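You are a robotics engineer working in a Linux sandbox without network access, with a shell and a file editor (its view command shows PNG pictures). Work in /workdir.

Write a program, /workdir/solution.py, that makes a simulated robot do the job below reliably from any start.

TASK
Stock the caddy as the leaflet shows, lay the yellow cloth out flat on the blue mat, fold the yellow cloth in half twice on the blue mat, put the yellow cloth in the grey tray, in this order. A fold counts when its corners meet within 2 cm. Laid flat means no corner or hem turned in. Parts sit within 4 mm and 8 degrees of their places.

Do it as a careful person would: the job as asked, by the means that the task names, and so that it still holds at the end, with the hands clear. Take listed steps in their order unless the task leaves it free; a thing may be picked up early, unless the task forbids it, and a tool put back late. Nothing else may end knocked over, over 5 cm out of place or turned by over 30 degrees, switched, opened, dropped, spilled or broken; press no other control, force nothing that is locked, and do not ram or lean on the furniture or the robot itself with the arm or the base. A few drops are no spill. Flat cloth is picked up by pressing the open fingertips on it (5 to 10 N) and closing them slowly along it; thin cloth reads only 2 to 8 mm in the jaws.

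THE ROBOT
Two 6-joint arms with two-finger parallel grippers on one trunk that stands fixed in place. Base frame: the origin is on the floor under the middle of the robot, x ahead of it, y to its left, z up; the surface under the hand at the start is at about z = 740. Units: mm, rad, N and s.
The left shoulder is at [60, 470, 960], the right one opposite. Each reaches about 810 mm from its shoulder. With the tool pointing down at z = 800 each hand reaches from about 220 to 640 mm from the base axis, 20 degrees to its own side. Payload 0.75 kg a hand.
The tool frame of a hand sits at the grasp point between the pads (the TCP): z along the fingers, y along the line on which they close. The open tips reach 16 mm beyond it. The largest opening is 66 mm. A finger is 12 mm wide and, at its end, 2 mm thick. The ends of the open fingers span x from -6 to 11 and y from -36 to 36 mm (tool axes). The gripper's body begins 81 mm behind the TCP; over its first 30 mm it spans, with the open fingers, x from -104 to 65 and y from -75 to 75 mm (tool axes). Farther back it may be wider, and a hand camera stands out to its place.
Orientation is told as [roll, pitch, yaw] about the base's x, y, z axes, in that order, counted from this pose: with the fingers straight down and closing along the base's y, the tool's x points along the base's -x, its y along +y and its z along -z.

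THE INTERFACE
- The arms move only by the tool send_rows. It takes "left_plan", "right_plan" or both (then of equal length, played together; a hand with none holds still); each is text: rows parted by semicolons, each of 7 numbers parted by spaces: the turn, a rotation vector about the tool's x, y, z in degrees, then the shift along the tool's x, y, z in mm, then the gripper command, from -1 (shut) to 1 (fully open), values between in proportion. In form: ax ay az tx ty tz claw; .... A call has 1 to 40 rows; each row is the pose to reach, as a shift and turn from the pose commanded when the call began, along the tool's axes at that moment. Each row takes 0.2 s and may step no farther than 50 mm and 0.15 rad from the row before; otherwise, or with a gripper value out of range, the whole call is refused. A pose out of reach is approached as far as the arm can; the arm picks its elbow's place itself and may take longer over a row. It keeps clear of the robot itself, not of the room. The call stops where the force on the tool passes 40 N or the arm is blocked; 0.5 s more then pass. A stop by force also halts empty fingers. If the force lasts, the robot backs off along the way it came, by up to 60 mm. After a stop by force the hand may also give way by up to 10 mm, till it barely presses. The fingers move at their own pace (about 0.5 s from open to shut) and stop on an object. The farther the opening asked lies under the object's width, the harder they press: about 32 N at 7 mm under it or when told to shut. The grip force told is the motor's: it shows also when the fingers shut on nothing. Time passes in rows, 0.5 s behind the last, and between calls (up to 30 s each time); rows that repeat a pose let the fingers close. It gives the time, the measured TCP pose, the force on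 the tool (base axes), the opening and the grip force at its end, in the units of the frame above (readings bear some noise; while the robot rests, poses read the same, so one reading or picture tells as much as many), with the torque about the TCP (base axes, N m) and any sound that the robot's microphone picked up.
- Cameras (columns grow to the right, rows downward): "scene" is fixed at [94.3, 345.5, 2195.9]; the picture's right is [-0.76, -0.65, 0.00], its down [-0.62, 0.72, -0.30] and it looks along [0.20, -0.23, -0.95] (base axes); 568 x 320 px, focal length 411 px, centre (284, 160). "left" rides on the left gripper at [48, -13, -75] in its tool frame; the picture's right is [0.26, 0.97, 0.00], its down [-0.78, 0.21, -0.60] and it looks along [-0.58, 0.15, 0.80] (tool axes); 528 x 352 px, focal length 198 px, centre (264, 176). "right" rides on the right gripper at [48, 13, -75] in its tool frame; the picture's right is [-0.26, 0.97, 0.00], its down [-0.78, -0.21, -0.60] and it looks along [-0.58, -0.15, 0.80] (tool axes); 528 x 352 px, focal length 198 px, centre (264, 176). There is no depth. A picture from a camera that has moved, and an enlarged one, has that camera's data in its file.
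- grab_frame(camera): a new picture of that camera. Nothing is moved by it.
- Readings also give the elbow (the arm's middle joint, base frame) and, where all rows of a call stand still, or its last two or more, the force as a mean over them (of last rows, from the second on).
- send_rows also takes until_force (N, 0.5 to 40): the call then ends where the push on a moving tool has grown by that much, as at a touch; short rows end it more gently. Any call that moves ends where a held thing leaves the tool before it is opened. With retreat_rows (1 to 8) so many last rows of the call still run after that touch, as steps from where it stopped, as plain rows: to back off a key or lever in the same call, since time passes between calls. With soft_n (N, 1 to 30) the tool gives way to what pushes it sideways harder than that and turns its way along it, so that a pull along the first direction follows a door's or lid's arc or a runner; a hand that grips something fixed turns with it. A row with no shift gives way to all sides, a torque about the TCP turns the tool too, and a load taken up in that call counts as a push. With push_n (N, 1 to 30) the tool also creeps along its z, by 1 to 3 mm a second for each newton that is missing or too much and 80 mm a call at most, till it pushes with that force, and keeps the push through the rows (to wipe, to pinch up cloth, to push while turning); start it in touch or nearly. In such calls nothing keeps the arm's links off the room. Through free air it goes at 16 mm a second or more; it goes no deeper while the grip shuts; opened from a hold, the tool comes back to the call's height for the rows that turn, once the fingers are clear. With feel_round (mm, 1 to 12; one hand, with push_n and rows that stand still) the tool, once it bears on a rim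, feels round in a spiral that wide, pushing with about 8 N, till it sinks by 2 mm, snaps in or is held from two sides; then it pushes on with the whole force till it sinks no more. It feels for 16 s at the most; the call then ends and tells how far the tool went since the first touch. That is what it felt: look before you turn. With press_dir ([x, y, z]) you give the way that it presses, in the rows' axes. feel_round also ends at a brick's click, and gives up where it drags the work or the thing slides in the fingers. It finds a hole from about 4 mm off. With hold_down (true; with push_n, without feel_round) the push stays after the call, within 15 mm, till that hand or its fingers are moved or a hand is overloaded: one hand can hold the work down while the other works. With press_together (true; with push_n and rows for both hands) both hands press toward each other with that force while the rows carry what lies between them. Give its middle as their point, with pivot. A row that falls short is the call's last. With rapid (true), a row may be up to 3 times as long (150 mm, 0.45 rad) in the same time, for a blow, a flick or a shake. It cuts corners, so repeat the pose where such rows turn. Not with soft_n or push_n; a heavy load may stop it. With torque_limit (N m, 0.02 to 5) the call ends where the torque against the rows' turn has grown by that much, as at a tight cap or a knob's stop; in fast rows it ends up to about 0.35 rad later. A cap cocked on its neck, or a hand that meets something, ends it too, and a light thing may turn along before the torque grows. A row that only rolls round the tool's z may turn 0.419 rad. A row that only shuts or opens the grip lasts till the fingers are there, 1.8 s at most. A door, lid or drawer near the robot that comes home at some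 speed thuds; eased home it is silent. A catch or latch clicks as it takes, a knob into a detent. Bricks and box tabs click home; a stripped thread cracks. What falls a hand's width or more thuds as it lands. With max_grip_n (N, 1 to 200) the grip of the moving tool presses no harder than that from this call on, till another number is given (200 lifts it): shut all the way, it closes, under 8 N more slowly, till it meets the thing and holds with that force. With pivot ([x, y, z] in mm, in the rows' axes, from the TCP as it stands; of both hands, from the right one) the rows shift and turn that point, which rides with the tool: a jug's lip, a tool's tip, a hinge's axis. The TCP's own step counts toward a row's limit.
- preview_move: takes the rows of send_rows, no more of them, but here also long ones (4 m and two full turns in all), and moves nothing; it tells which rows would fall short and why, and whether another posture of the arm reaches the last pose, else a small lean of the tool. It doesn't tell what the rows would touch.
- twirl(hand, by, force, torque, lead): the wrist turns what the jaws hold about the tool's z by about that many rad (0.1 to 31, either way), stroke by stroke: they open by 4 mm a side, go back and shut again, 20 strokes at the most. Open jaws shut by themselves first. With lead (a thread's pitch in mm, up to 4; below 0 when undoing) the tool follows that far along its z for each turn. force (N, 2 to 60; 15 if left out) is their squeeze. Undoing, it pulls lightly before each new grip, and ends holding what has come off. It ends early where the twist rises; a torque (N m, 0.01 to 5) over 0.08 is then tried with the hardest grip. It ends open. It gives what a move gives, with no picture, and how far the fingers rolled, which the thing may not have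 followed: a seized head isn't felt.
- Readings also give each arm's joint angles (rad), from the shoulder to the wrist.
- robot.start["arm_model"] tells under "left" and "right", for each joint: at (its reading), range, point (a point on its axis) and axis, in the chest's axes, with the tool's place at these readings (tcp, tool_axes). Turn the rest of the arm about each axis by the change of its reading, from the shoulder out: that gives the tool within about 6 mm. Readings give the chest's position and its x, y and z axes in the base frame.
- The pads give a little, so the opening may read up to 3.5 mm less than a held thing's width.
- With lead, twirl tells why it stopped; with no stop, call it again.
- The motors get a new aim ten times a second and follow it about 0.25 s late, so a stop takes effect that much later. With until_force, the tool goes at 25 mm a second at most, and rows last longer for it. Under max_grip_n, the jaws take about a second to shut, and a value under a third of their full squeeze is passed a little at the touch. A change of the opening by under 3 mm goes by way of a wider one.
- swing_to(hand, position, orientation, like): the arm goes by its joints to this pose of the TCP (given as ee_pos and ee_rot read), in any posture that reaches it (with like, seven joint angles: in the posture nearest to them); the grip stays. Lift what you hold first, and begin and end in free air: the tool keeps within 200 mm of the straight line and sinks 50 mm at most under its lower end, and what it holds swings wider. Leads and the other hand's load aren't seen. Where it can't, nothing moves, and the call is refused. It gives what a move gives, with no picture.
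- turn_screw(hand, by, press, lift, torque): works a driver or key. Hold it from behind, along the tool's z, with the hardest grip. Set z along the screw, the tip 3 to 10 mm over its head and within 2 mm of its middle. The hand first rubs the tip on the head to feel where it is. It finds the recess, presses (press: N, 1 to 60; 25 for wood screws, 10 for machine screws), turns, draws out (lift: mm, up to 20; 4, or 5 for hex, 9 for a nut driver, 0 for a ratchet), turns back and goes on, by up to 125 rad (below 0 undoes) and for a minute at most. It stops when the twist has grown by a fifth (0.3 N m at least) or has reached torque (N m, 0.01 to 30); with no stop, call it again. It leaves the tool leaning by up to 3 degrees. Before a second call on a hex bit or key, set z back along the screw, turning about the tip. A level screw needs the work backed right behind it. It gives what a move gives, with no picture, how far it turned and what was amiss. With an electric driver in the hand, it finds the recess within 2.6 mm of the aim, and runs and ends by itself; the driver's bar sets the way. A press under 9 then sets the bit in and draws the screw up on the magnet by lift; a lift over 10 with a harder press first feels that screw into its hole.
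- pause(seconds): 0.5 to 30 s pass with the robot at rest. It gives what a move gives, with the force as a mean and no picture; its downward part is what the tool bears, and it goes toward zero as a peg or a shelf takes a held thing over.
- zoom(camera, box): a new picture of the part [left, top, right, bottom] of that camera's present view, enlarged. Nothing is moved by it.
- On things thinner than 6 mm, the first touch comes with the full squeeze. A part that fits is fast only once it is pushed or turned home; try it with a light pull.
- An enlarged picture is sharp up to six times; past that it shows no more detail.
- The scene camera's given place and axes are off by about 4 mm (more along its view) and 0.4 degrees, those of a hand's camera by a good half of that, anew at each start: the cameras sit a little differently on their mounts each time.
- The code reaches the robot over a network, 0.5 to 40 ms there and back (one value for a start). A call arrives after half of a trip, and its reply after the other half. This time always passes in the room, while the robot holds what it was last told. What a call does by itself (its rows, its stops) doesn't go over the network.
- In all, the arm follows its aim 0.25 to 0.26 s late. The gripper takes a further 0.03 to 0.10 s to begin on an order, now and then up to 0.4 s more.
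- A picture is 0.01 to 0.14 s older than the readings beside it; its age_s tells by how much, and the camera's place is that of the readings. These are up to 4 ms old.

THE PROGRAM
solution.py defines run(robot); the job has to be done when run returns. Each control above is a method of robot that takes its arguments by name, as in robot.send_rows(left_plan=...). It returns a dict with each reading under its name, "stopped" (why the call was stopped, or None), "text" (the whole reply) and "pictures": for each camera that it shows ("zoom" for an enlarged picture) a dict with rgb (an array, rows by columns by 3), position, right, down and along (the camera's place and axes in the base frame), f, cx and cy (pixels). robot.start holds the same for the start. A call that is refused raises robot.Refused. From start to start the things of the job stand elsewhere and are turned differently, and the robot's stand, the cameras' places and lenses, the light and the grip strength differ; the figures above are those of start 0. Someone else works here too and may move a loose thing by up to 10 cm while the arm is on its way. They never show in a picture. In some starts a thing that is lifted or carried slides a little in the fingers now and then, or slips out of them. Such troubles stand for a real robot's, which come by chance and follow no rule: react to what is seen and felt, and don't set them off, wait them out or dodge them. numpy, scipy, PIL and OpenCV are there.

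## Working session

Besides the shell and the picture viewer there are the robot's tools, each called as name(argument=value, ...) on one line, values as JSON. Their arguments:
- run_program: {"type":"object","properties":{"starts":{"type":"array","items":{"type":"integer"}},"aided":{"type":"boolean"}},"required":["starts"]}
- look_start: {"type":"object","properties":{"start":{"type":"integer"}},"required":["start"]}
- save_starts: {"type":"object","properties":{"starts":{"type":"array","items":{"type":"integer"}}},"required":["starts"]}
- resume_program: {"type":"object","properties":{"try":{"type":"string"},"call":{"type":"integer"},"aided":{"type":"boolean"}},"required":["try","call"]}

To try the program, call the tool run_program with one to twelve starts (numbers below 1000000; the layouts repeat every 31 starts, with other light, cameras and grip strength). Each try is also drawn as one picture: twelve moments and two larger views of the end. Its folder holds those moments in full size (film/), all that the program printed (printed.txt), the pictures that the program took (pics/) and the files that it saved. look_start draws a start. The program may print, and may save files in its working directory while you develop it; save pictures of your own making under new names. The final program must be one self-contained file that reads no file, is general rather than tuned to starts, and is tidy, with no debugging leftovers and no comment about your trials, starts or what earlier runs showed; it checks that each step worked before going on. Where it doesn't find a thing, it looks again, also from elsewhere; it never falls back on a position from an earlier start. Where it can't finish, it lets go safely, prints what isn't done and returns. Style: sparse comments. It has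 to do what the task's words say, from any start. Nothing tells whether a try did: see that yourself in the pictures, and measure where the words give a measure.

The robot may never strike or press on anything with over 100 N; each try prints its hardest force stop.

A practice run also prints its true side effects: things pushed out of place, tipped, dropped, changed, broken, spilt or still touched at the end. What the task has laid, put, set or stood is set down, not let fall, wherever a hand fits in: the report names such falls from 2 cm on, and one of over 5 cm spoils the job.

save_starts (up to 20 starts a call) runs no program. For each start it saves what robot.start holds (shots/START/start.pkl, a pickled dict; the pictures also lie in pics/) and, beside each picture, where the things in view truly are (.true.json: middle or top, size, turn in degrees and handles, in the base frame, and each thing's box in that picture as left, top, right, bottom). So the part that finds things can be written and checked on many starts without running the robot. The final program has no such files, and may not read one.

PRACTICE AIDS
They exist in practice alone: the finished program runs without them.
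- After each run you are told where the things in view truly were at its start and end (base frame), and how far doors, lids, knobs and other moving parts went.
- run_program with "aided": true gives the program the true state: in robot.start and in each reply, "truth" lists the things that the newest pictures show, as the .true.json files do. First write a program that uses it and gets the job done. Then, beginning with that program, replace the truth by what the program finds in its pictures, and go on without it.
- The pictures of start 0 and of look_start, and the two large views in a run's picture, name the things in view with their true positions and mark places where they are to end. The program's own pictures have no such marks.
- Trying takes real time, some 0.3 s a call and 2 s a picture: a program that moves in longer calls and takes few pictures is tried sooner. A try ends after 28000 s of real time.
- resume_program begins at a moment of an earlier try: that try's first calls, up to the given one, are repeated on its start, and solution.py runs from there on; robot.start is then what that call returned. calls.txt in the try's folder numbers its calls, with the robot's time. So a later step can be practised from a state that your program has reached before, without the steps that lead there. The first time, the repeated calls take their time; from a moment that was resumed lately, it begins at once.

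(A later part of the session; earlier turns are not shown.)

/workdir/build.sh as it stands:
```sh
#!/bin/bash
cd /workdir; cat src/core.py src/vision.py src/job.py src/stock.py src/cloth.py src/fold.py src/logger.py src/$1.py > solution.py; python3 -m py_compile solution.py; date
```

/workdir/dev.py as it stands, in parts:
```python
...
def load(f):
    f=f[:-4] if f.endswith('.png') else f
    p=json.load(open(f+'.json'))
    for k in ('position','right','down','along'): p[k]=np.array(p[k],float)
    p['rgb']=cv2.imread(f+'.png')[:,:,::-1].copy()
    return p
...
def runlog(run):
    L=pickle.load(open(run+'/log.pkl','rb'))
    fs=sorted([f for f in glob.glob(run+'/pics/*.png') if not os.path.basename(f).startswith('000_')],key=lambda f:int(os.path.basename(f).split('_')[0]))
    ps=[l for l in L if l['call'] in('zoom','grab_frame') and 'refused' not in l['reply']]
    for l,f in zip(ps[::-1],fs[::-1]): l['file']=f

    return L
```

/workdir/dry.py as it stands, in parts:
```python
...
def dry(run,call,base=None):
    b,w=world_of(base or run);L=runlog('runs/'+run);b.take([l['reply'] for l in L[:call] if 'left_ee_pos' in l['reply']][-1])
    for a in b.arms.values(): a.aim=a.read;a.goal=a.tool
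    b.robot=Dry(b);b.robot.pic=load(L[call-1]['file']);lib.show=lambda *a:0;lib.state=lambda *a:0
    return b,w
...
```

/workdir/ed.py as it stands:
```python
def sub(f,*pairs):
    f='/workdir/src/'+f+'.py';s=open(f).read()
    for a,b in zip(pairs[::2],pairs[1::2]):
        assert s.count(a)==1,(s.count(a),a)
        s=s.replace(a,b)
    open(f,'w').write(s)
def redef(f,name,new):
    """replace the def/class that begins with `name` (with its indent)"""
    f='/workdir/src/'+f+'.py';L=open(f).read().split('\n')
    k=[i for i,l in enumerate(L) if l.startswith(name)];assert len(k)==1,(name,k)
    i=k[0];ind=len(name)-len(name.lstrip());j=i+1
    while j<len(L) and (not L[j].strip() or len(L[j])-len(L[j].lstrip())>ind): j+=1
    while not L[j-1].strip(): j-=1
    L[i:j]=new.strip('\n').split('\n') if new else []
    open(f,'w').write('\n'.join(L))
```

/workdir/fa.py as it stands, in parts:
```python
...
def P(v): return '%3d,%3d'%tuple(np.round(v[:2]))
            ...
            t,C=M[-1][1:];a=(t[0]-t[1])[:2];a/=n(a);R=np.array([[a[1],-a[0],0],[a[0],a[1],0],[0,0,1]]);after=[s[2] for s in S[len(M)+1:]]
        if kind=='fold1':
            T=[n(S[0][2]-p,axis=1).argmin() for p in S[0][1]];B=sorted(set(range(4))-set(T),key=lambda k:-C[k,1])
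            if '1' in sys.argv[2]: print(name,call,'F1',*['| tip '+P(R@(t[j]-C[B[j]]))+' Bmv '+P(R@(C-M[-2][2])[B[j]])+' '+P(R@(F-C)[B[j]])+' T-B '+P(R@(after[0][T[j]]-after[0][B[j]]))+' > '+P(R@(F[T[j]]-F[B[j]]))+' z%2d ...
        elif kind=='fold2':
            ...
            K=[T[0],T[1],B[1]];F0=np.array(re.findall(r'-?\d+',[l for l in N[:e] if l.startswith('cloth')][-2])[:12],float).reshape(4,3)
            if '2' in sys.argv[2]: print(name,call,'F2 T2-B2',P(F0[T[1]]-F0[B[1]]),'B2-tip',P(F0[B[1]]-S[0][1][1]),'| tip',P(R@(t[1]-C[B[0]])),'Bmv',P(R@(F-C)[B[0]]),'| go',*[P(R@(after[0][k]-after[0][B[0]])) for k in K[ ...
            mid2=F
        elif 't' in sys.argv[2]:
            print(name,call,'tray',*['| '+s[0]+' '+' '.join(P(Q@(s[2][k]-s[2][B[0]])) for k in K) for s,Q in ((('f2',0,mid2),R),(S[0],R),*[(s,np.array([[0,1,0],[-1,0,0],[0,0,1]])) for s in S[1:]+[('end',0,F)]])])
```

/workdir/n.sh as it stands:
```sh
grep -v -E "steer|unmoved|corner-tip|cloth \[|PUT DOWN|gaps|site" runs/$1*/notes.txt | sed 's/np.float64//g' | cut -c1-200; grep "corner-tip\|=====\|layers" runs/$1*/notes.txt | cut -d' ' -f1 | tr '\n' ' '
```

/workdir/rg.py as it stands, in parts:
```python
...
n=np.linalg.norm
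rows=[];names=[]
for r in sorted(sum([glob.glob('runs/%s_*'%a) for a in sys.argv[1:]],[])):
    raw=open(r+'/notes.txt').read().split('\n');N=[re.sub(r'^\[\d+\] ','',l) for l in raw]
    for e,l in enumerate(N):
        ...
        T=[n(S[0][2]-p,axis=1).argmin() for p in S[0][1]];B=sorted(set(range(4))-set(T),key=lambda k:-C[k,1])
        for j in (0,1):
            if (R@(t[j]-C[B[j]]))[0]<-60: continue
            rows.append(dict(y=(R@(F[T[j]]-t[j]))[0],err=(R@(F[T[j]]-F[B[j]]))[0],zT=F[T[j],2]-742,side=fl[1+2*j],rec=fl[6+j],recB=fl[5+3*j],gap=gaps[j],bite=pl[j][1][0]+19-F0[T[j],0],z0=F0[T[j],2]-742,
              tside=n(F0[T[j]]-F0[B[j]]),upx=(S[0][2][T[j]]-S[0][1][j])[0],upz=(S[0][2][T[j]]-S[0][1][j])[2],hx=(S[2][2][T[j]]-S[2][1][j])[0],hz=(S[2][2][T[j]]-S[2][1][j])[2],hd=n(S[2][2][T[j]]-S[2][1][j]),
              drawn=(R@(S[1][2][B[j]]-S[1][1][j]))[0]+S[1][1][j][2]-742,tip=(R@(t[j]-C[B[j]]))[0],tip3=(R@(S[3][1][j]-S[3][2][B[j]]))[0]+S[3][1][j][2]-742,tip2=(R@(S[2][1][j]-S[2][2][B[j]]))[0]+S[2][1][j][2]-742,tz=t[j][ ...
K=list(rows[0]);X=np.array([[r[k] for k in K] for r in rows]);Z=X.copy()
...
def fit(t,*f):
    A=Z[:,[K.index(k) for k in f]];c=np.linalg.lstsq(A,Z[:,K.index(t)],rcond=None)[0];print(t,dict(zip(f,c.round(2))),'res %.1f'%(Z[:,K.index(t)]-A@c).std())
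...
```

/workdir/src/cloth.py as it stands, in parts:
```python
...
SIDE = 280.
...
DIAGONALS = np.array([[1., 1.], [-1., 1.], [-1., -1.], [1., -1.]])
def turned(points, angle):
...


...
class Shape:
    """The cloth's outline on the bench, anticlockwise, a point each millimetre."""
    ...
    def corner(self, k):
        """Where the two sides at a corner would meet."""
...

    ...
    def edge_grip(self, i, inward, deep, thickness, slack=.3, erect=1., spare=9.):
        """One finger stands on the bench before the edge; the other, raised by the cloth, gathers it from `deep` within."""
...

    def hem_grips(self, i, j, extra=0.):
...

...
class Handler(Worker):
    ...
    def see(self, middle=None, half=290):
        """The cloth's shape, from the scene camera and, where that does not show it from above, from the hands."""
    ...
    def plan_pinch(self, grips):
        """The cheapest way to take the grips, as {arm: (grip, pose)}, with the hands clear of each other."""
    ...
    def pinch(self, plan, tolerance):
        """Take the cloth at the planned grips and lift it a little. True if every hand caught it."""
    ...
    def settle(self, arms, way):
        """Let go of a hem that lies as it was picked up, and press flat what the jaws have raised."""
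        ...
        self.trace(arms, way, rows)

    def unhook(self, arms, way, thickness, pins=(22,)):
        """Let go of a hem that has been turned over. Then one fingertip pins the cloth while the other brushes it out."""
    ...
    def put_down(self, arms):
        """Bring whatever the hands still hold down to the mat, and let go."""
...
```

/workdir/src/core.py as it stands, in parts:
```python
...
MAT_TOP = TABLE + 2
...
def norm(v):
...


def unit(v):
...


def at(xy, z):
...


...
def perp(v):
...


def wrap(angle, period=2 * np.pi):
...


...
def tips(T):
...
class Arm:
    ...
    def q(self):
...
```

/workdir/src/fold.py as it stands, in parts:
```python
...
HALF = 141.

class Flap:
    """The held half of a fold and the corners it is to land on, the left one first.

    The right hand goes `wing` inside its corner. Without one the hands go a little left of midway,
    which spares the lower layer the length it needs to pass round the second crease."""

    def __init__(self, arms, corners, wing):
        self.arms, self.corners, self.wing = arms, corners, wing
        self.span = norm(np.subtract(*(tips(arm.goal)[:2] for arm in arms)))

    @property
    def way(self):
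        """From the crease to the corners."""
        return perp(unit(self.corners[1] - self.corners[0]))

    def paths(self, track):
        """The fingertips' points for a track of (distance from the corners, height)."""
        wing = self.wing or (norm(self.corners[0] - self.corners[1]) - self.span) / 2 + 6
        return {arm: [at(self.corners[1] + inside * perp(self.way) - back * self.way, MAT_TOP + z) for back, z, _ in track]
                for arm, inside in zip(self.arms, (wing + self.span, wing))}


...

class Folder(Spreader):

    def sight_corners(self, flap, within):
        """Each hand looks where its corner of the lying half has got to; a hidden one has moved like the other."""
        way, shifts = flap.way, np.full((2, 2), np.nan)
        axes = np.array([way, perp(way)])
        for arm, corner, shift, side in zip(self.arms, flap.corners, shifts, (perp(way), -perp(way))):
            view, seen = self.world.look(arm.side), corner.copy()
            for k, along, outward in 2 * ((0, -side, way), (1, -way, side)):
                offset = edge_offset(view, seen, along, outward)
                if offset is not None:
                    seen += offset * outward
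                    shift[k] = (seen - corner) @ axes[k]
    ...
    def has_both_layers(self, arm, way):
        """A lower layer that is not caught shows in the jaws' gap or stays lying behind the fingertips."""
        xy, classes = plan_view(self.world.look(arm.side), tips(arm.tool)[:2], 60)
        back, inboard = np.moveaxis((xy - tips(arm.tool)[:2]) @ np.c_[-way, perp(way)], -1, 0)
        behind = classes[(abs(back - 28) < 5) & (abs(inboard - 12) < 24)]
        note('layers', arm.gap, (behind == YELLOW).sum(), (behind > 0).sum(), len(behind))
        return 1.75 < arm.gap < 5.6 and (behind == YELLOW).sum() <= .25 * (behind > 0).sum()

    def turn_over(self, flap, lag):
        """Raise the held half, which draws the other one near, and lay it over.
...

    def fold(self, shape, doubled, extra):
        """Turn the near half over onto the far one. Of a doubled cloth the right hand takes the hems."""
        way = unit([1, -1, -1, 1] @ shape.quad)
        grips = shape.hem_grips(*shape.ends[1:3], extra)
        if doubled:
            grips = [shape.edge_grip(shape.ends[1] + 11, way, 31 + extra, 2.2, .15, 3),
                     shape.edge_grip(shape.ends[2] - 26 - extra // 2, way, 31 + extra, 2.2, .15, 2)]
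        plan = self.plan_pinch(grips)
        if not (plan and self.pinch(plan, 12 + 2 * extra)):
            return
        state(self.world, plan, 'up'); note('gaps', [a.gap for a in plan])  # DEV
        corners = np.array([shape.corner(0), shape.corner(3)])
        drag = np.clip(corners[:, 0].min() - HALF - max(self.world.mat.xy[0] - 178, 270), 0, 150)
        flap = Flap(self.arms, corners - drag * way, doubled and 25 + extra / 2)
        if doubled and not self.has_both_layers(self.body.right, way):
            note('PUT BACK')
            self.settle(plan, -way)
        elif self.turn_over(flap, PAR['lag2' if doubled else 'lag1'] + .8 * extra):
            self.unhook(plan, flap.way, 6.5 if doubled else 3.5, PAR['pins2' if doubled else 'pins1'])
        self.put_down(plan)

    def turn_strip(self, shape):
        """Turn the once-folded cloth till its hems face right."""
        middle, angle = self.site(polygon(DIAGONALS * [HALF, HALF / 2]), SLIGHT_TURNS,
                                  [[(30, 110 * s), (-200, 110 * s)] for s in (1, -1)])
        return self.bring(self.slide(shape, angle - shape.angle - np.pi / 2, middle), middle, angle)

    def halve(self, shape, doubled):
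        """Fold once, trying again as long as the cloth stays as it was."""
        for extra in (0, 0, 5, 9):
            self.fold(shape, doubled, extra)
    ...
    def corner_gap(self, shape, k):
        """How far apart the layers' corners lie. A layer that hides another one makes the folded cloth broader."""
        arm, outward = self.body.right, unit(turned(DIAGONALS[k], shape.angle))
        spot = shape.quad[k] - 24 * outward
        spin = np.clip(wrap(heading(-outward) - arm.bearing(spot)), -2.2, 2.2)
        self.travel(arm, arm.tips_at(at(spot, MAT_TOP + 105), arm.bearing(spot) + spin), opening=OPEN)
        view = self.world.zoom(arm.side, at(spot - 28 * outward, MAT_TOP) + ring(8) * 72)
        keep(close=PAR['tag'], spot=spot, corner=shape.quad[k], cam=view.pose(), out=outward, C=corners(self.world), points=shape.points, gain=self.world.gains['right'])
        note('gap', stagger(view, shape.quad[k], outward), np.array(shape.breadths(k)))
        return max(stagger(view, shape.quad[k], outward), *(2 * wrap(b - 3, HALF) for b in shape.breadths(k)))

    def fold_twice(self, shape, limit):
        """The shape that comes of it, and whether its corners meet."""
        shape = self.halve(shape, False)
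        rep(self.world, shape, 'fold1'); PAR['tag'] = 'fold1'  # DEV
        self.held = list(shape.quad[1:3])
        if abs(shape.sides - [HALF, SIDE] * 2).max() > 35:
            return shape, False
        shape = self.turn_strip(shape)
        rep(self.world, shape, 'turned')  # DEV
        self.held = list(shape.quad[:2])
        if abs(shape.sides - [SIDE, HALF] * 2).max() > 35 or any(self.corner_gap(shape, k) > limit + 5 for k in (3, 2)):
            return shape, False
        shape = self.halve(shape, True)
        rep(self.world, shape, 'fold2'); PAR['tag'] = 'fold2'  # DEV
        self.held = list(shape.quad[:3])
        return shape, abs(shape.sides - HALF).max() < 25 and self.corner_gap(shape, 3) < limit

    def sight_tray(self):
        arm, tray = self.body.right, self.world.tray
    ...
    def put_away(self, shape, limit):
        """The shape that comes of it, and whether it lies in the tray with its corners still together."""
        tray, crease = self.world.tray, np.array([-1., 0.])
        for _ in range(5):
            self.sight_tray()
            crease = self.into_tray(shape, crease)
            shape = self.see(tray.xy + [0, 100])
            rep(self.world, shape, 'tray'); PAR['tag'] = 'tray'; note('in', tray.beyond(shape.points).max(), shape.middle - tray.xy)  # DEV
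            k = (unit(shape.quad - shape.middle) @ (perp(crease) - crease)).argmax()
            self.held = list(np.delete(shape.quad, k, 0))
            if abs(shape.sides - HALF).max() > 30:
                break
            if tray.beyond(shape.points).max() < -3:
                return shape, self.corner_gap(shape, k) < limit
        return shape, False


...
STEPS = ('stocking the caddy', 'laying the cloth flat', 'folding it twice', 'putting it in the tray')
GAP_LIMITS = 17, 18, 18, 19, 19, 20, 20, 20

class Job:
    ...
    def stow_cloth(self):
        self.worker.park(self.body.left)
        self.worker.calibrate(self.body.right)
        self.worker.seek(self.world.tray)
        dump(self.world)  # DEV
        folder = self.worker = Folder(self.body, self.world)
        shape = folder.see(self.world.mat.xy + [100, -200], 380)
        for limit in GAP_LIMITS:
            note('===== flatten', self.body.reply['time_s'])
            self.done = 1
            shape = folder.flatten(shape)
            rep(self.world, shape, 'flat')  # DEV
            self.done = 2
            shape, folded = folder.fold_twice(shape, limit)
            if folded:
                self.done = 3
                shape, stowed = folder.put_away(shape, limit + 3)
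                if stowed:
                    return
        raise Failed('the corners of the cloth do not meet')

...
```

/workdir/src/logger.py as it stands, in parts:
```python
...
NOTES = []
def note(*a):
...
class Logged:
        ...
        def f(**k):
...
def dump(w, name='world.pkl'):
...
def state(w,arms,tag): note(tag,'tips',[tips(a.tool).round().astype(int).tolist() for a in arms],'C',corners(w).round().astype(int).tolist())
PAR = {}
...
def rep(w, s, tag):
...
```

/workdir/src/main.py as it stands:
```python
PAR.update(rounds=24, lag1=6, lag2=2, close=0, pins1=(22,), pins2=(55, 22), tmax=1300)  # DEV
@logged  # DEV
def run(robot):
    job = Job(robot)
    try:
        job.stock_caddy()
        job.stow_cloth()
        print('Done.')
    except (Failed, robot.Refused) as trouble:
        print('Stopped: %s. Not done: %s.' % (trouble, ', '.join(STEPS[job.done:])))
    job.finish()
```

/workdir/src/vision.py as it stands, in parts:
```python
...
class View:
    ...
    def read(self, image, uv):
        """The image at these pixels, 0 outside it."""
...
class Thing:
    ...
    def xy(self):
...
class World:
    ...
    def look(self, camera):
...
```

```bash
cd /workdir && cat > rg2.py <<'E'
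from dry import *
import re,pickle
out={}
for r in sorted(glob.glob('runs/10[34]_*')+glob.glob('runs/111_*')):
    L=runlog(r)
    for l in open(r+'/notes.txt'):
        if '===== flat ' in l:
            c=c0=int(l[1:l.index(']')])
            while L[c-1].get('args',{}).get('camera')!='scene': c-=1
            b,w=dry(r[5:],c);S=Shape([w.look('scene')],w.mat.xy,290)
            if S.found: out[r,c0]=(np.array([S.corner(k) for k in range(4)]),S.quad)
pickle.dump(out,open('flat.pkl','wb'))
E
python3 rg2.py; python3 - <<'E'
s=open('rg.py').read()
s=s.replace("rows=[];","import pickle;FL=pickle.load(open('flat.pkl','rb'));rows=[];")
s=s.replace("        for j in (0,1):\n","        Q=FL[r,int(raw[b][1:raw[b].index(']')])];dd=[np.clip(n(q[1]-q[3])-n(q[0]-q[2]),-40,40) for q in Q]\n        for j in (0,1):\n")
s=s.replace("odd=T[j]%2,","odd=T[j]%2,dfit=dd[0]*(1-2*j),dquad=dd[1]*(1-2*j),")
s+="""
fit('diag','dfit');fit('diag','dquad');fit('err','dfit');fit('err','dquad');fit('err','dfit','dquad');fit('err','dquad','latF');fit('latF','dquad');fit('m23','dquad')
print(X[::2][:,[K.index(k) for k in('odd','dfit','dquad')]].round().astype(int).T)
"""
open('rg.py','w').write(s)
E
python3 rg.py 103 104 111 | sed 's/np.float64//g' | grep -v "^ *\(lat\|m[234]\|z2\)"
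```

```text
100
   odd    0.5 sd  0.5  r_y -0.36 r_err -0.42
  dfit    0.0 sd 12.8  r_y  0.46 r_err  0.48
 dquad    0.0 sd 12.4  r_y  0.47 r_err  0.54
  diag    0.0 sd 13.0  r_y  0.45 r_err  0.53
err {'diag': (0.37)} res 7.7
err {'odd': (-4.92), 'lat2': (-0.35), 'lat0': (-0.13)} res 8.1
err {'odd': (-9.82), 'latF': (0.83)} res 7.6
err {'diag': (0.34), 'tip2': (0.39), 'lat2': (0.2)} res 7.5
err {'odd': (-2.2), 'tip2': (0.5), 'lat2': (-0.3), 'lat0': (-0.08), 'bite': (0.67), 'zT': (-0.43)} res 7.1
common 6.191718825243525 half diff 6.656295886843662
diag {'dfit': (0.73)} res 9.0
diag {'dquad': (0.96)} res 5.3
err {'dfit': (0.34)} res 8.0
err {'dquad': (0.4)} res 7.7
err {'dfit': (0.01), 'dquad': (0.39)} res 7.7
err {'dquad': (0.4), 'latF': (0.5)} res 7.4
[[  0   0   1   1   1   0   1   0   0   1   0   0   1   1   1   0   0   0
    1   0   1   1   0   0   0   1   1   1   0   0   0   0   1   1   1   1
    0   0   1   0   0   1   0   1   1   1   1   1   0   0]
 [ 10   4   2 -16  -6   3  -6  21  -4 -10   0  16  -7 -13  -3   8  11   9
   -8  40  40 -15   7  10  -8 -18 -10   5  17  -4  16  15  -9   2 -13  -9
   -2   3 -25   7  15   1  16  -9  -4  -8  -8 -12   3  -2]
 [ 11   2  -3 -19  -6   8  -6  17  -4 -20  -4   8 -14 -14  -3   6  11   8
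  -12  33  24 -15  10  17  -1 -19  -8  -7  12   3  11  12 -17  -1  -8 -19
    8  11 -17   4  20 -15   5  -9  -2 -14 -23 -14  -2  -1]]
```

```bash
cd /workdir
python3 - <<'E'
from ed import *
redef('fold','class Flap','''
class Flap:
    """The held half of a fold and the corners it is to land on, the left one first.

    The hands go `shift` to the left of where they would be in line with the left corner, the middle or the right one (`side` 1, 0, -1)."""

    def __init__(self, arms, corners, side, shift):
        self.arms, self.corners, self.side, self.shift = arms, corners, side, shift
        self.span = norm(np.subtract(*(tips(arm.goal)[:2] for arm in arms)))

    @property
    def way(self):
        """From the crease to the corners."""
        return perp(unit(self.corners[1] - self.corners[0]))

    def paths(self, track):
        """The fingertips' points for a track of (distance from the corners, height)."""
        wing = (norm(self.corners[0] - self.corners[1]) - self.span) * (1 + self.side) / 2 + self.shift
        return {arm: [at(self.corners[1] + inside * perp(self.way) - back * self.way, MAT_TOP + z) for back, z, _ in track]
                for arm, inside in zip(self.arms, (wing + self.span, wing))}
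''')
sub('fold','''class Folder(Spreader):

''','''class Folder(Spreader):
    """`side` is 1 if the hems face left after the first fold, -1 if they face right."""
    side = -1

''',
"np.c_[-way, perp(way)], -1, 0)","np.c_[-way, -self.side * perp(way)], -1, 0)",
'''till its hems face right."""''','''till its hems face to their side."""''',
"angle - shape.angle - np.pi / 2","angle - shape.angle + self.side * np.pi / 2",
"(perp(crease) - crease)).argmax()","(self.side * perp(crease) + crease)).argmin()",
'''        arm, outward = self.body.right, unit(turned(DIAGONALS[k], shape.angle))
        spot = shape.quad[k] - 24 * outward
''','''        outward = unit(turned(DIAGONALS[k], shape.angle))
        spot = shape.quad[k] - 24 * outward
        arm = min(self.arms, key=lambda arm: norm(spot - arm.shoulder[:2]))
''',"gain=self.world.gains['right']","gain=self.world.gains[arm.side]","2 * wrap(b - 3, HALF)","2 * wrap(b - 5, HALF)")
redef('fold','    def fold(','''
    def fold(self, shape, doubled, extra):
        """Turn the near half over onto the far one.

        The first fold follows the cloth's skew. At one end this leaves the lower layer a length to spare for the second crease."""
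        way = unit([1, -1, -1, 1] @ shape.quad)
        if doubled:
            left, right = (26 + extra // 2, 11)[::self.side]
            grips = [shape.edge_grip(i, way, 31 + extra, 2.2, .15, erect)
                     for i, erect in ((shape.ends[1] + left, 3), (shape.ends[2] - right, 2))]
            place = self.side, -self.side * (25 + extra / 2)
        else:
            skew = np.diff(norm(shape.quad[:2] - shape.quad[2:]))[0] / 2
            self.side = -1 if skew > 0 else 1
            grips, place = shape.hem_grips(*shape.ends[1:3], extra), (0, -self.side * np.clip(abs(skew), 4, 9))
            note('skew', skew)
        plan = self.plan_pinch(grips)
        if not (plan and self.pinch(plan, 12 + 2 * extra)):
            return
        state(self.world, plan, 'up'); note('gaps', [a.gap for a in plan])  # DEV
        corners = np.array([shape.corner(0), shape.corner(3)])
        drag = np.clip(corners[:, 0].min() - HALF - max(self.world.mat.xy[0] - 178, 270), 0, 150)
        flap = Flap(self.arms, corners - drag * way, *place)
        if doubled and not self.has_both_layers(self.arms[self.side < 0], way):
            note('PUT BACK')
            self.settle(plan, -way)
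        elif self.turn_over(flap, PAR['lag2' if doubled else 'lag1'] + .8 * extra):
            self.unhook(plan, flap.way, 6.5 if doubled else 3.5, PAR['pins2' if doubled else 'pins1'])
        self.put_down(plan)
''')
redef('fold','    def fold_twice(','''
    def fold_twice(self, shape, limit):
        """The shape that comes of it, and whether its corners meet."""
        shape = self.halve(shape, False)
        rep(self.world, shape, 'fold1'); PAR['tag'] = 'fold1'  # DEV
        self.held = list(shape.quad[1:3])
        if abs(shape.sides - [HALF, SIDE] * 2).max() > 35:
            return shape, False
        shape, (far, near) = self.turn_strip(shape), (0, 1) if self.side > 0 else (3, 2)
        rep(self.world, shape, 'turned')  # DEV
        self.held = list(np.delete(shape.quad, [far, near], 0))
        if abs(shape.sides - [SIDE, HALF] * 2).max() > 35 or any(self.corner_gap(shape, k) > limit + 5 for k in (far, near)):
            return shape, False
        shape = self.halve(shape, True)
        rep(self.world, shape, 'fold2'); PAR['tag'] = 'fold2'  # DEV
        self.held = list(np.delete(shape.quad, far, 0))
        return shape, abs(shape.sides - HALF).max() < 25 and self.corner_gap(shape, far) < limit
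''')
sub('fold','GAP_LIMITS = 17, 18, 18, 19, 19, 20, 20, 20','GAP_LIMITS = 18.5, 19.5, 20, 20, 21, 21','limit + 3','limit + 4')
sub('main','lag1=6','lag1=9')
s=open('fa.py').read()
s=s.replace("        if kind=='fold1':\n","        sk=float(([0]+[l.split()[1] for l in N[:e] if l.startswith('skew')])[-1]);m=sk<0\n        if kind=='fold1':\n")
s=s.replace("print(name,call,'F1',","print(name,call,'F1 %3d'%sk,")
s=s.replace("            K=[T[0]","            if m: T,B,t=T[::-1],B[::-1],t[::-1];R=np.diag([1,-1,1])@R;S[0]=(0,S[0][1][::-1],S[0][2])\n            K=[T[0]")
s=s.replace("P(F0[T[1]]-F0[B[1]]),'B2-tip',P(F0[B[1]]-S[0][1][1])","P((F0[T[1]]-F0[B[1]])*[1,1-2*m,1]),'B2-tip'+'RL'[m],P((F0[B[1]]-S[0][1][1])*[1,1-2*m,1])")
s=s.replace("[[0,1,0],[-1,0,0],[0,0,1]]","[[0,1,0],[2*m-1,0,0],[0,0,1]]").replace("(S[0],R),*","*").replace("for s in S[1:]+[(","for s in [(")
open('fa.py','w').write(s)
E
cat src/core.py
```

```text
"""Stock the cleaning caddy, then spread, fold and tray the yellow cloth."""
import contextlib
import functools
import itertools
import re

import cv2
import numpy as np
from scipy.spatial import cKDTree
from scipy.spatial.transform import Rotation

HANDS = ('left', 'right')
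UP = np.array([0., 0., 1.])
TABLE = 740.
MAT_TOP = TABLE + 2
OPEN = 66.
TIP = 16.


class Failed(Exception):
    pass


# ---------------------------------------------------------------- geometry

def norm(v):
    return np.linalg.norm(v, axis=-1)


def unit(v):
    v = np.asarray(v, float)
    return v / (norm(v)[..., None] + 1e-12)


def at(xy, z):
    return np.array([xy[0], xy[1], z], float)


def heading(v):
    return np.arctan2(v[1], v[0])


def toward(angle):
    return np.array([np.cos(angle), np.sin(angle)])


def perp(v):
    return np.array([-v[1], v[0]])


def wrap(angle, period=2 * np.pi):
    return (angle + period / 2) % period - period / 2


def rot(x, y=None, z=None):
    return cv2.Rodrigues(np.array(x if y is None else [x, y, z], float))[0]


def rotvec(R):
    return Rotation.from_matrix(R).as_rotvec()


def pose(p=(0, 0, 0), R=np.eye(3)):
    T = np.eye(4)
    T[:3, :3], T[:3, 3] = R, p
    return T


def nudge(x):
    return pose(x[:3], rot(x[3:6]))


def inv(T):
    return pose(-T[:3, :3].T @ T[:3, 3], T[:3, :3].T)


def apply(T, X):
    return np.asarray(X, float) @ T[:3, :3].T + T[:3, 3]


def shifted(T, d):
    return pose(T[:3, 3] + d, T[:3, :3])


def drawn_back(T, distance):
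    return shifted(T, -distance * T[:3, 2])


def blend(A, B, t):
    turn = rotvec(A[:3, :3].T @ B[:3, :3])
    return pose(A[:3, 3] + t * (B[:3, 3] - A[:3, 3]), A[:3, :3] @ rot(t * turn))


def resampled(poses, count):
    places = np.arange(1, count) * (len(poses) - 1) / count
    return [blend(poses[int(t)], poses[int(t) + 1], t % 1) for t in places] + poses[-1:]


def leaning(p, yaw, lean):
    """Tool at p, its jaws closing level and across yaw, its fingers leaning toward yaw."""
    return pose(p, rot(0, 0, yaw) @ rot(0, -lean, 0) @ DOWN)


def tips(T):
    return T[:3, 3] + TIP * T[:3, 2]


def camera_pose(picture):
    axes = np.array([picture['right'], picture['down'], picture['along']]).T
    return pose(picture['position'], Rotation.from_matrix(axes).as_matrix())


# ---------------------------------------------------------------- arms

UPPER = np.array([59.55, 0., 300.])
FORE = 300.
WRIST = 199.8
FLANGE = np.array([[0., 0., 1.], [0., 1., 0.], [-1., 0., 0.]])
DOWN = np.diag([-1., 1., -1.])
REACH = 590.
STIFFNESS = np.array([43., 265., 227., 78., 37., 10.])
FRICTION = np.array([.002, .011, .008, .001, .003, .001])


def block(low, high, counts):
    """Points through a solid between two rectangles, each given as (z, x0, x1, y0, y1)."""
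    u, v, w = (g.ravel() for g in np.meshgrid(*[np.linspace(0, 1, n) for n in counts]))
    z, x0, x1, y0, y1 = np.outer(low, 1 - w) + np.outer(high, w)
    return np.c_[x0 + u * (x1 - x0), y0 + v * (y1 - y0), z]


@functools.lru_cache(None)
def hand_shape(side, gap):
    """Convex pieces of a hand in its tool frame; the first two are the fingers' ends."""
    g, cam = gap / 2, -13 if side == 'left' else 13
    end = block((TIP, -6, 6, g, g + 2), (-45, -29, 29, g + 5, g + 27), (4, 2, 7))
    root = block((-45, -29, 29, g + 5, g + 27), (-72, -24, 24, g + 5, g + 28), (4, 2, 3))
    return [end, end * [1, -1, 1], root, root * [1, -1, 1],
            block((-72, -22, 22, -75, 75), (-97, -22, 22, -75, 75), (4, 11, 2)),
            block((-73, 22, 66, cam - 11, cam + 11), (-96, 22, 66, cam - 11, cam + 11), (4, 3, 2)),
            block((-103, -105, -28, -24, 24), (-148, -105, -28, -24, 24), (6, 4, 3)),
            block((-97, -30, 30, -28, 28), (-225, -30, 30, -32, 32), (3, 3, 6))]


class Arm:
    """Kinematics of one arm, as its motors read it and as it truly stands."""

    def __init__(self, side, model, chest):
        self.side = side
        self.shoulder = np.array(model['point'][1]) + np.round(chest)
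        self.limits = np.delete(np.array(model['range']), 2, 0)
        self.error = np.zeros(21)
        self.mount = None
        self.read = self.aim = self.goal = None
        self.gap = self.opening = OPEN
        self.way = np.zeros(6)
        self.trim = np.zeros(6)
        self.adrift = False

    def elbow(self, q):
        return self.shoulder + rot(0, 0, q[0]) @ rot(0, q[1], 0) @ UPPER

    def forward(self, q):
        R = rot(0, 0, q[0]) @ rot(0, q[1], 0)
        p = self.shoulder + R @ UPPER
        R = R @ rot(0, q[2] - np.pi / 2, 0) @ rot(q[3], 0, 0)
        p = p + R[:, 0] * FORE
        R = R @ rot(0, q[4], 0) @ rot(q[5], 0, 0)
        return pose(p + R[:, 0] * WRIST, R @ FLANGE)

    def joints(self, T):
        w = T[:3, 3] - WRIST * T[:3, 2] - self.shoulder
        upper = norm(UPPER)
        d = np.clip(norm(w), 50, upper + FORE - 1)
        slope = np.arctan2(norm(w[:2]), w[2])
        a = slope - np.arccos((upper ** 2 + d * d - FORE ** 2) / (2 * upper * d))
        b = slope + np.arccos((FORE ** 2 + d * d - upper ** 2) / (2 * FORE * d))
        a -= np.arctan2(UPPER[0], UPPER[2])
        M = (rot(0, 0, heading(w)) @ rot(0, b - np.pi / 2, 0)).T @ T[:3, :3] @ FLANGE.T
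        return np.array([heading(w), a, b - a, np.arctan2(M[1, 0], -M[2, 0]),
                         np.arccos(np.clip(M[0, 0], -1, 1)), np.arctan2(M[0, 1], M[0, 2])])

    def reaches(self, T):
        q, spare = self.joints(T), [.15, .08, .15, .15, .15, .15]
        return (norm(T[:3, 3] - WRIST * T[:3, 2] - self.shoulder) < REACH + 3 and q[4] > .15 and abs(q[3]) < 1.9
                and (q > self.limits[:, 0] + spare).all() and (q < self.limits[:, 1] - spare).all())

    def true_pose(self, q, error=None):
        e = self.error if error is None else error
        base = pose(self.shoulder) @ nudge(e[6:12]) @ pose(-self.shoulder)
        bend = e[12:15] * np.sin([q[1] + .2, q[1] + q[2], q[1] + q[2] + q[4]])
        return base @ self.forward(q + e[:6] + [0, bend[0], bend[1], 0, bend[2], 0])

    def camera_on_tool(self, error=None):
        e = self.error if error is None else error
        return self.mount @ nudge(e[15:21])

    def joints_for(self, T):
        guess = T
        for _ in range(4):
            q = self.joints(guess)
            guess = self.forward(q) @ inv(self.true_pose(q)) @ T
        return self.joints(guess)

    @property
    def q(self):
        return self.joints(self.read)

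    @property
    def tool(self):
        return self.true_pose(self.q)

    def shape(self, T, gap, links=4):
        """Convex pieces of the hand and of so many links behind it, in the base frame."""
        q = self.joints(T)
        pieces = [apply(T, piece) for piece in hand_shape(self.side, round(gap))]
        chain = [T[:3, 3] - WRIST * T[:3, 2], self.elbow(q),
                 self.shoulder + rot(0, 0, q[0]) @ rot(0, q[1], 0) @ (UPPER * UP),
                 self.shoulder, at(self.shoulder, TABLE + 60)]
        for a, b, r in zip(chain, chain[1:], (32, 45, 35, 75)[:links]):
            along, across = unit(b - a), at(perp(toward(q[0])), 0)
            frame = pose(a, np.c_[np.cross(across, along), across, along])
            pieces.append(apply(frame, block((-20, -r, r, -r - 14, r + 14),
                                             (norm(b - a) + 20, -r, r, -r - 14, r + 14), (2, 3, 7))))
        return pieces

    def guarded(self, T, gap):
        """Points on hand and forearm as the robot's own guard against collisions reckons them: by the readings."""
        return cKDTree(np.vstack(self.shape(self.forward(self.joints_for(T)), gap, 1)))

    def lead(self, q, way):
        """How far the motors must aim past q to beat gravity and friction."""
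        out = np.sin(q[1] + .2)
        sag = np.array([0, -.007 - .016 * out, -.008 * np.sin(q[1] + q[2]), 0, 0, 0])
        return sag + way * FRICTION * [1, .5 + out, 1, 1, 1, 1] + self.trim

    def bend_for(self, q, force):
        """How far the motors must aim past q for the fingertips to press down with this force."""
        rise = np.array([tips(self.forward(q + d))[2] for d in np.eye(6) * 1e-3]) - tips(self.forward(q))[2]
        return -force * rise / STIFFNESS

    def aim_for(self, q, before, force=0.):
        self.way = np.clip(self.way + (q - before) / .003, -1, 1)
        return self.forward(q + self.lead(q, self.way) + (self.bend_for(q, force) if force else 0))

    @property
    def grips(self):
        return self.gap > self.opening + .5

    def bearing(self, p):
        return heading(np.asarray(p)[:2] - self.shoulder[:2])

    def pointing(self, p, yaw=None, lean=0., length=WRIST):
        """Tool at p, fingers down, leaning outward by at least `lean` and as far as reach needs."""
        b = self.bearing(p)
        R = rot(0, 0, b if yaw is None else yaw) @ DOWN
        axis = at(-perp(toward(b)), 0)
        while lean < 1.2 and norm(p - length * (rot(lean * axis) @ R)[:, 2] - self.shoulder) > REACH:
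            lean += .01
        return pose(p, rot(lean * axis) @ R)

    def tips_at(self, p, yaw=None, lean=0.):
        """As pointing, for the point between the fingertips."""
        T = self.pointing(p, yaw, lean, WRIST + TIP)
        return shifted(T, -TIP * T[:3, 2])

    def route(self, A, B):
        """A straight way from A to B on which the wrist stays within its range."""
        qa, qb = self.joints(A), self.joints(B)
        n = int(max(norm(B[:3, 3] - A[:3, 3]) / 40, abs(qb - qa).max() / .22)) + 1
        return [self.within_reach(pose(blend(A, B, t)[:3, 3], self.forward(qa + t * (qb - qa))[:3, :3]))
                for t in np.arange(1, n) / n] + [B]

    def within_reach(self, T):
        w = T[:3, 3] - WRIST * T[:3, 2] - self.shoulder
        return shifted(T, -unit(w * [1, 1, 0]) * max(0, norm(w) - REACH))


class Body:
    """The robot's controls in terms of true tool poses."""

    def __init__(self, robot):
        self.robot = robot
        start = robot.start
        self.arms = {h: Arm(h, start['arm_model'][h], start['chest position']) for h in HANDS}
        self.left, self.right = self.arms['left'], self.arms['right']
        self.take(start)
        for arm in self.arms.values():
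            arm.aim = arm.goal = arm.read
            arm.mount = inv(arm.read) @ camera_pose(start['pictures'][arm.side])

    def take(self, reply):
        self.reply = reply
        for h, arm in self.arms.items():
            R = Rotation.from_euler('xyz', reply[h + '_ee_rot']).as_matrix() @ DOWN
            arm.read = pose(reply[h + '_ee_pos'], R)
            arm.gap = reply[h + '_finger_gap']
            arm.force = np.array(reply.get(h + '_mean force', reply[h + '_contact_force']))

    def swing(self, arm, T):
        """Go by the joints, which also tells anew what pose is commanded."""
        q = arm.joints_for(T)
        arm.way = np.sign(q - arm.q)
        arm.trim[:] = 0
        aim = arm.forward(q + arm.lead(q, arm.way))
        sign = -1 if arm.side == 'left' else 1
        self.take(self.robot.swing_to(
            hand=arm.side, position=aim[:3, 3].tolist(),
            orientation=Rotation.from_matrix(aim[:3, :3] @ DOWN).as_euler('xyz').tolist(),
            like=np.insert(q * [sign, 1, 1, sign, 1, sign], 2, 0).tolist()))
        arm.aim, arm.goal, arm.adrift = aim, T, False

    def play(self, rows, rapid=False):
        """rows: for each arm a list of (aimed pose, opening). True if all of them ran."""
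        gripping = [arm for arm in rows if arm.grips and rows[arm][-1][1] <= arm.opening]
        while all(rows.values()):
            rows, plans = self.within_limits(rows, 3 if rapid else 1), {'rapid': True} if rapid else {}
            for arm, steps in rows.items():
                lines = []
                for T, opening in steps[:40]:
                    D = inv(arm.aim) @ T
                    numbers = [*np.degrees(rotvec(D[:3, :3])), *D[:3, 3], 2 * opening / OPEN - 1]
                    lines.append(' '.join('%.3f' % v for v in numbers))
                plans[arm.side + '_plan'] = '; '.join(lines)
            self.take(self.robot.send_rows(**plans))
            stopped = self.reply['stopped']
            slip = re.search(r'row (\d+).*left the tool', stopped or '')
            short = re.search(r'out of reach.*?row (\d+)', self.reply['text'])
            done = int((slip or short or [0, 40])[1])
            for arm, steps in rows.items():
                arm.aim, arm.opening = steps[:done][-1]
                if stopped or arm.side + ' hand out of reach' in self.reply['text']:
                    arm.aim, arm.adrift = arm.read, True
            if short or stopped and not (slip and all(arm.grips for arm in gripping)):
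                note('CUT', stopped or self.reply['text'][short.start() - 12:][:190])
                for arm in rows:
                    arm.goal = arm.tool
                return False
            rows = {arm: steps[done:] for arm, steps in rows.items()}
        return True

    def follow(self, paths, speed=150., opening=None, rest=0):
        """Lead the arms together through their lists of poses."""
        count = max(len(path) for path in paths.values())
        paths = {arm: resampled([arm.goal, *path], count) for arm, path in paths.items()}
        rows = {arm: [] for arm in paths}
        last = {arm: (arm.goal, arm.q) for arm in paths}
        for k in range(count):
            moves = [inv(last[arm][0]) @ path[k] for arm, path in paths.items()]
            n = max(max(norm(D[:3, 3]) / (.2 * speed), norm(rotvec(D[:3, :3])) / .12) for D in moves)
            n = max(1, int(np.ceil(n)))
            for arm, path in paths.items():
                begin, before = last[arm]
                for i in range(1, n + 1):
                    q = arm.joints_for(blend(begin, path[k], i / n))
                    rows[arm].append(arm.aim_for(q, before))
                    before = q
                last[arm] = path[k], before
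        for arm, aims in rows.items():
            arm.goal = paths[arm][-1]
            rows[arm] = [(T, arm.opening if opening is None else opening) for T in aims + aims[-1:] * rest]
        return self.play(rows)

    @staticmethod
    def within_limits(rows, scale):
        fine = {arm: [(arm.aim, arm.opening)] for arm in rows}
        for row in zip(*rows.values()):
            steps = [inv(fine[arm][-1][0]) @ T for arm, (T, _) in zip(rows, row)]
            n = 1 + int(max(max(norm(D[:3, 3]) / 49, norm(rotvec(D[:3, :3])) / .145) for D in steps) / scale)
            for arm, (T, opening) in zip(rows, row):
                begin = fine[arm][-1][0]
                fine[arm] += [(blend(begin, T, i / n), opening) for i in range(1, n + 1)]
        return {arm: steps[1:] for arm, steps in fine.items()}

    def move(self, arm, *poses, **options):
        return self.follow({arm: poses}, **options)

    def correct(self, *arms, share=1.):
        """From now on, make up for what these arms, free in the air, miss their goals by."""
        for arm in arms:
            arm.trim = np.clip(arm.trim + share * (arm.joints_for(arm.goal) - arm.q), -.04, .04)

    def jaws(self, arms, opening, steps=1, sink=0.):
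        """Open or shut in even steps; rows that also move the hand keep an even pace."""
        shares = np.arange(1, steps + 1) / steps
        return self.play({arm: [(shifted(arm.aim, -sink * t * UP), arm.opening + t * (opening - arm.opening))
                                for t in [*shares, 1]] for arm in arms})

    def press(self, stages):
        """stages: for each arm a list of (pose, downward force, opening), a row each."""
        rows = {arm: [] for arm in stages}
        for arm, steps in stages.items():
            before = arm.joints_for(arm.goal)
            for arm.goal, force, opening in steps:
                q = arm.joints_for(arm.goal)
                rows[arm].append((arm.aim_for(q, before, force), opening))
                before = q
        return self.play(rows)
```

```bash
cd /workdir && sed -i 's/tmax=1300/tmax=820/' src/main.py && ./build.sh main && cat > t.py <<'E'
from dry import *
import time
exec(open('src/main.py').read());Folder.unmoved=lambda *a:True;Folder.has_both_layers=lambda *a:True
for run,call,fn,a,side in (('042_start45',5,'fold',[0,0],1),('042_start45',26,'fold',[1,0],1),('042_start45',26,'fold',[1,0],-1),('042_start45',26,'turn_strip',[],1)):
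    b,w=dry(run,call,'032_start45');f=Folder(b,w);NOTES.clear();f.side=side
    s=f.see();t=time.time()
    try: getattr(f,fn)(s,*a)
    except Failed: pass
    print('---',run,fn,time.time()-t,*[n[:130] for n in NOTES if any(k in n for k in('plan','mid','skew','slid','site'))][::2],sep='\n')
E
timeout 500 python3 t.py 2>&1 | cut -c1-110 | tail -25
```

```text
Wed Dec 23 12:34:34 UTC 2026
---
042_start45
fold
9.185079097747803
[0] skew 1.01
---
042_start45
fold
14.4489905834198
[0] plan 23.38 [('left', [281.0, 19.0], -8, 16, 40), ('right', [276.0, -79.0], 8, 39, 40)]
---
042_start45
fold
13.91442346572876
[0] plan 23.37 [('left', [281.0, 34.0], -8, 16, 40), ('right', [276.0, -64.0], 8, 39, 40)]
---
042_start45
turn_strip
1.483442783355713
[0] site 1.73 [445.02  -9.67] 0.00
[0] slid right [0 0 0] [ -4.4   -5.43 -12.36]
[0] slid right [0 0 0] [ -4.4   -5.43 -12.36]
```

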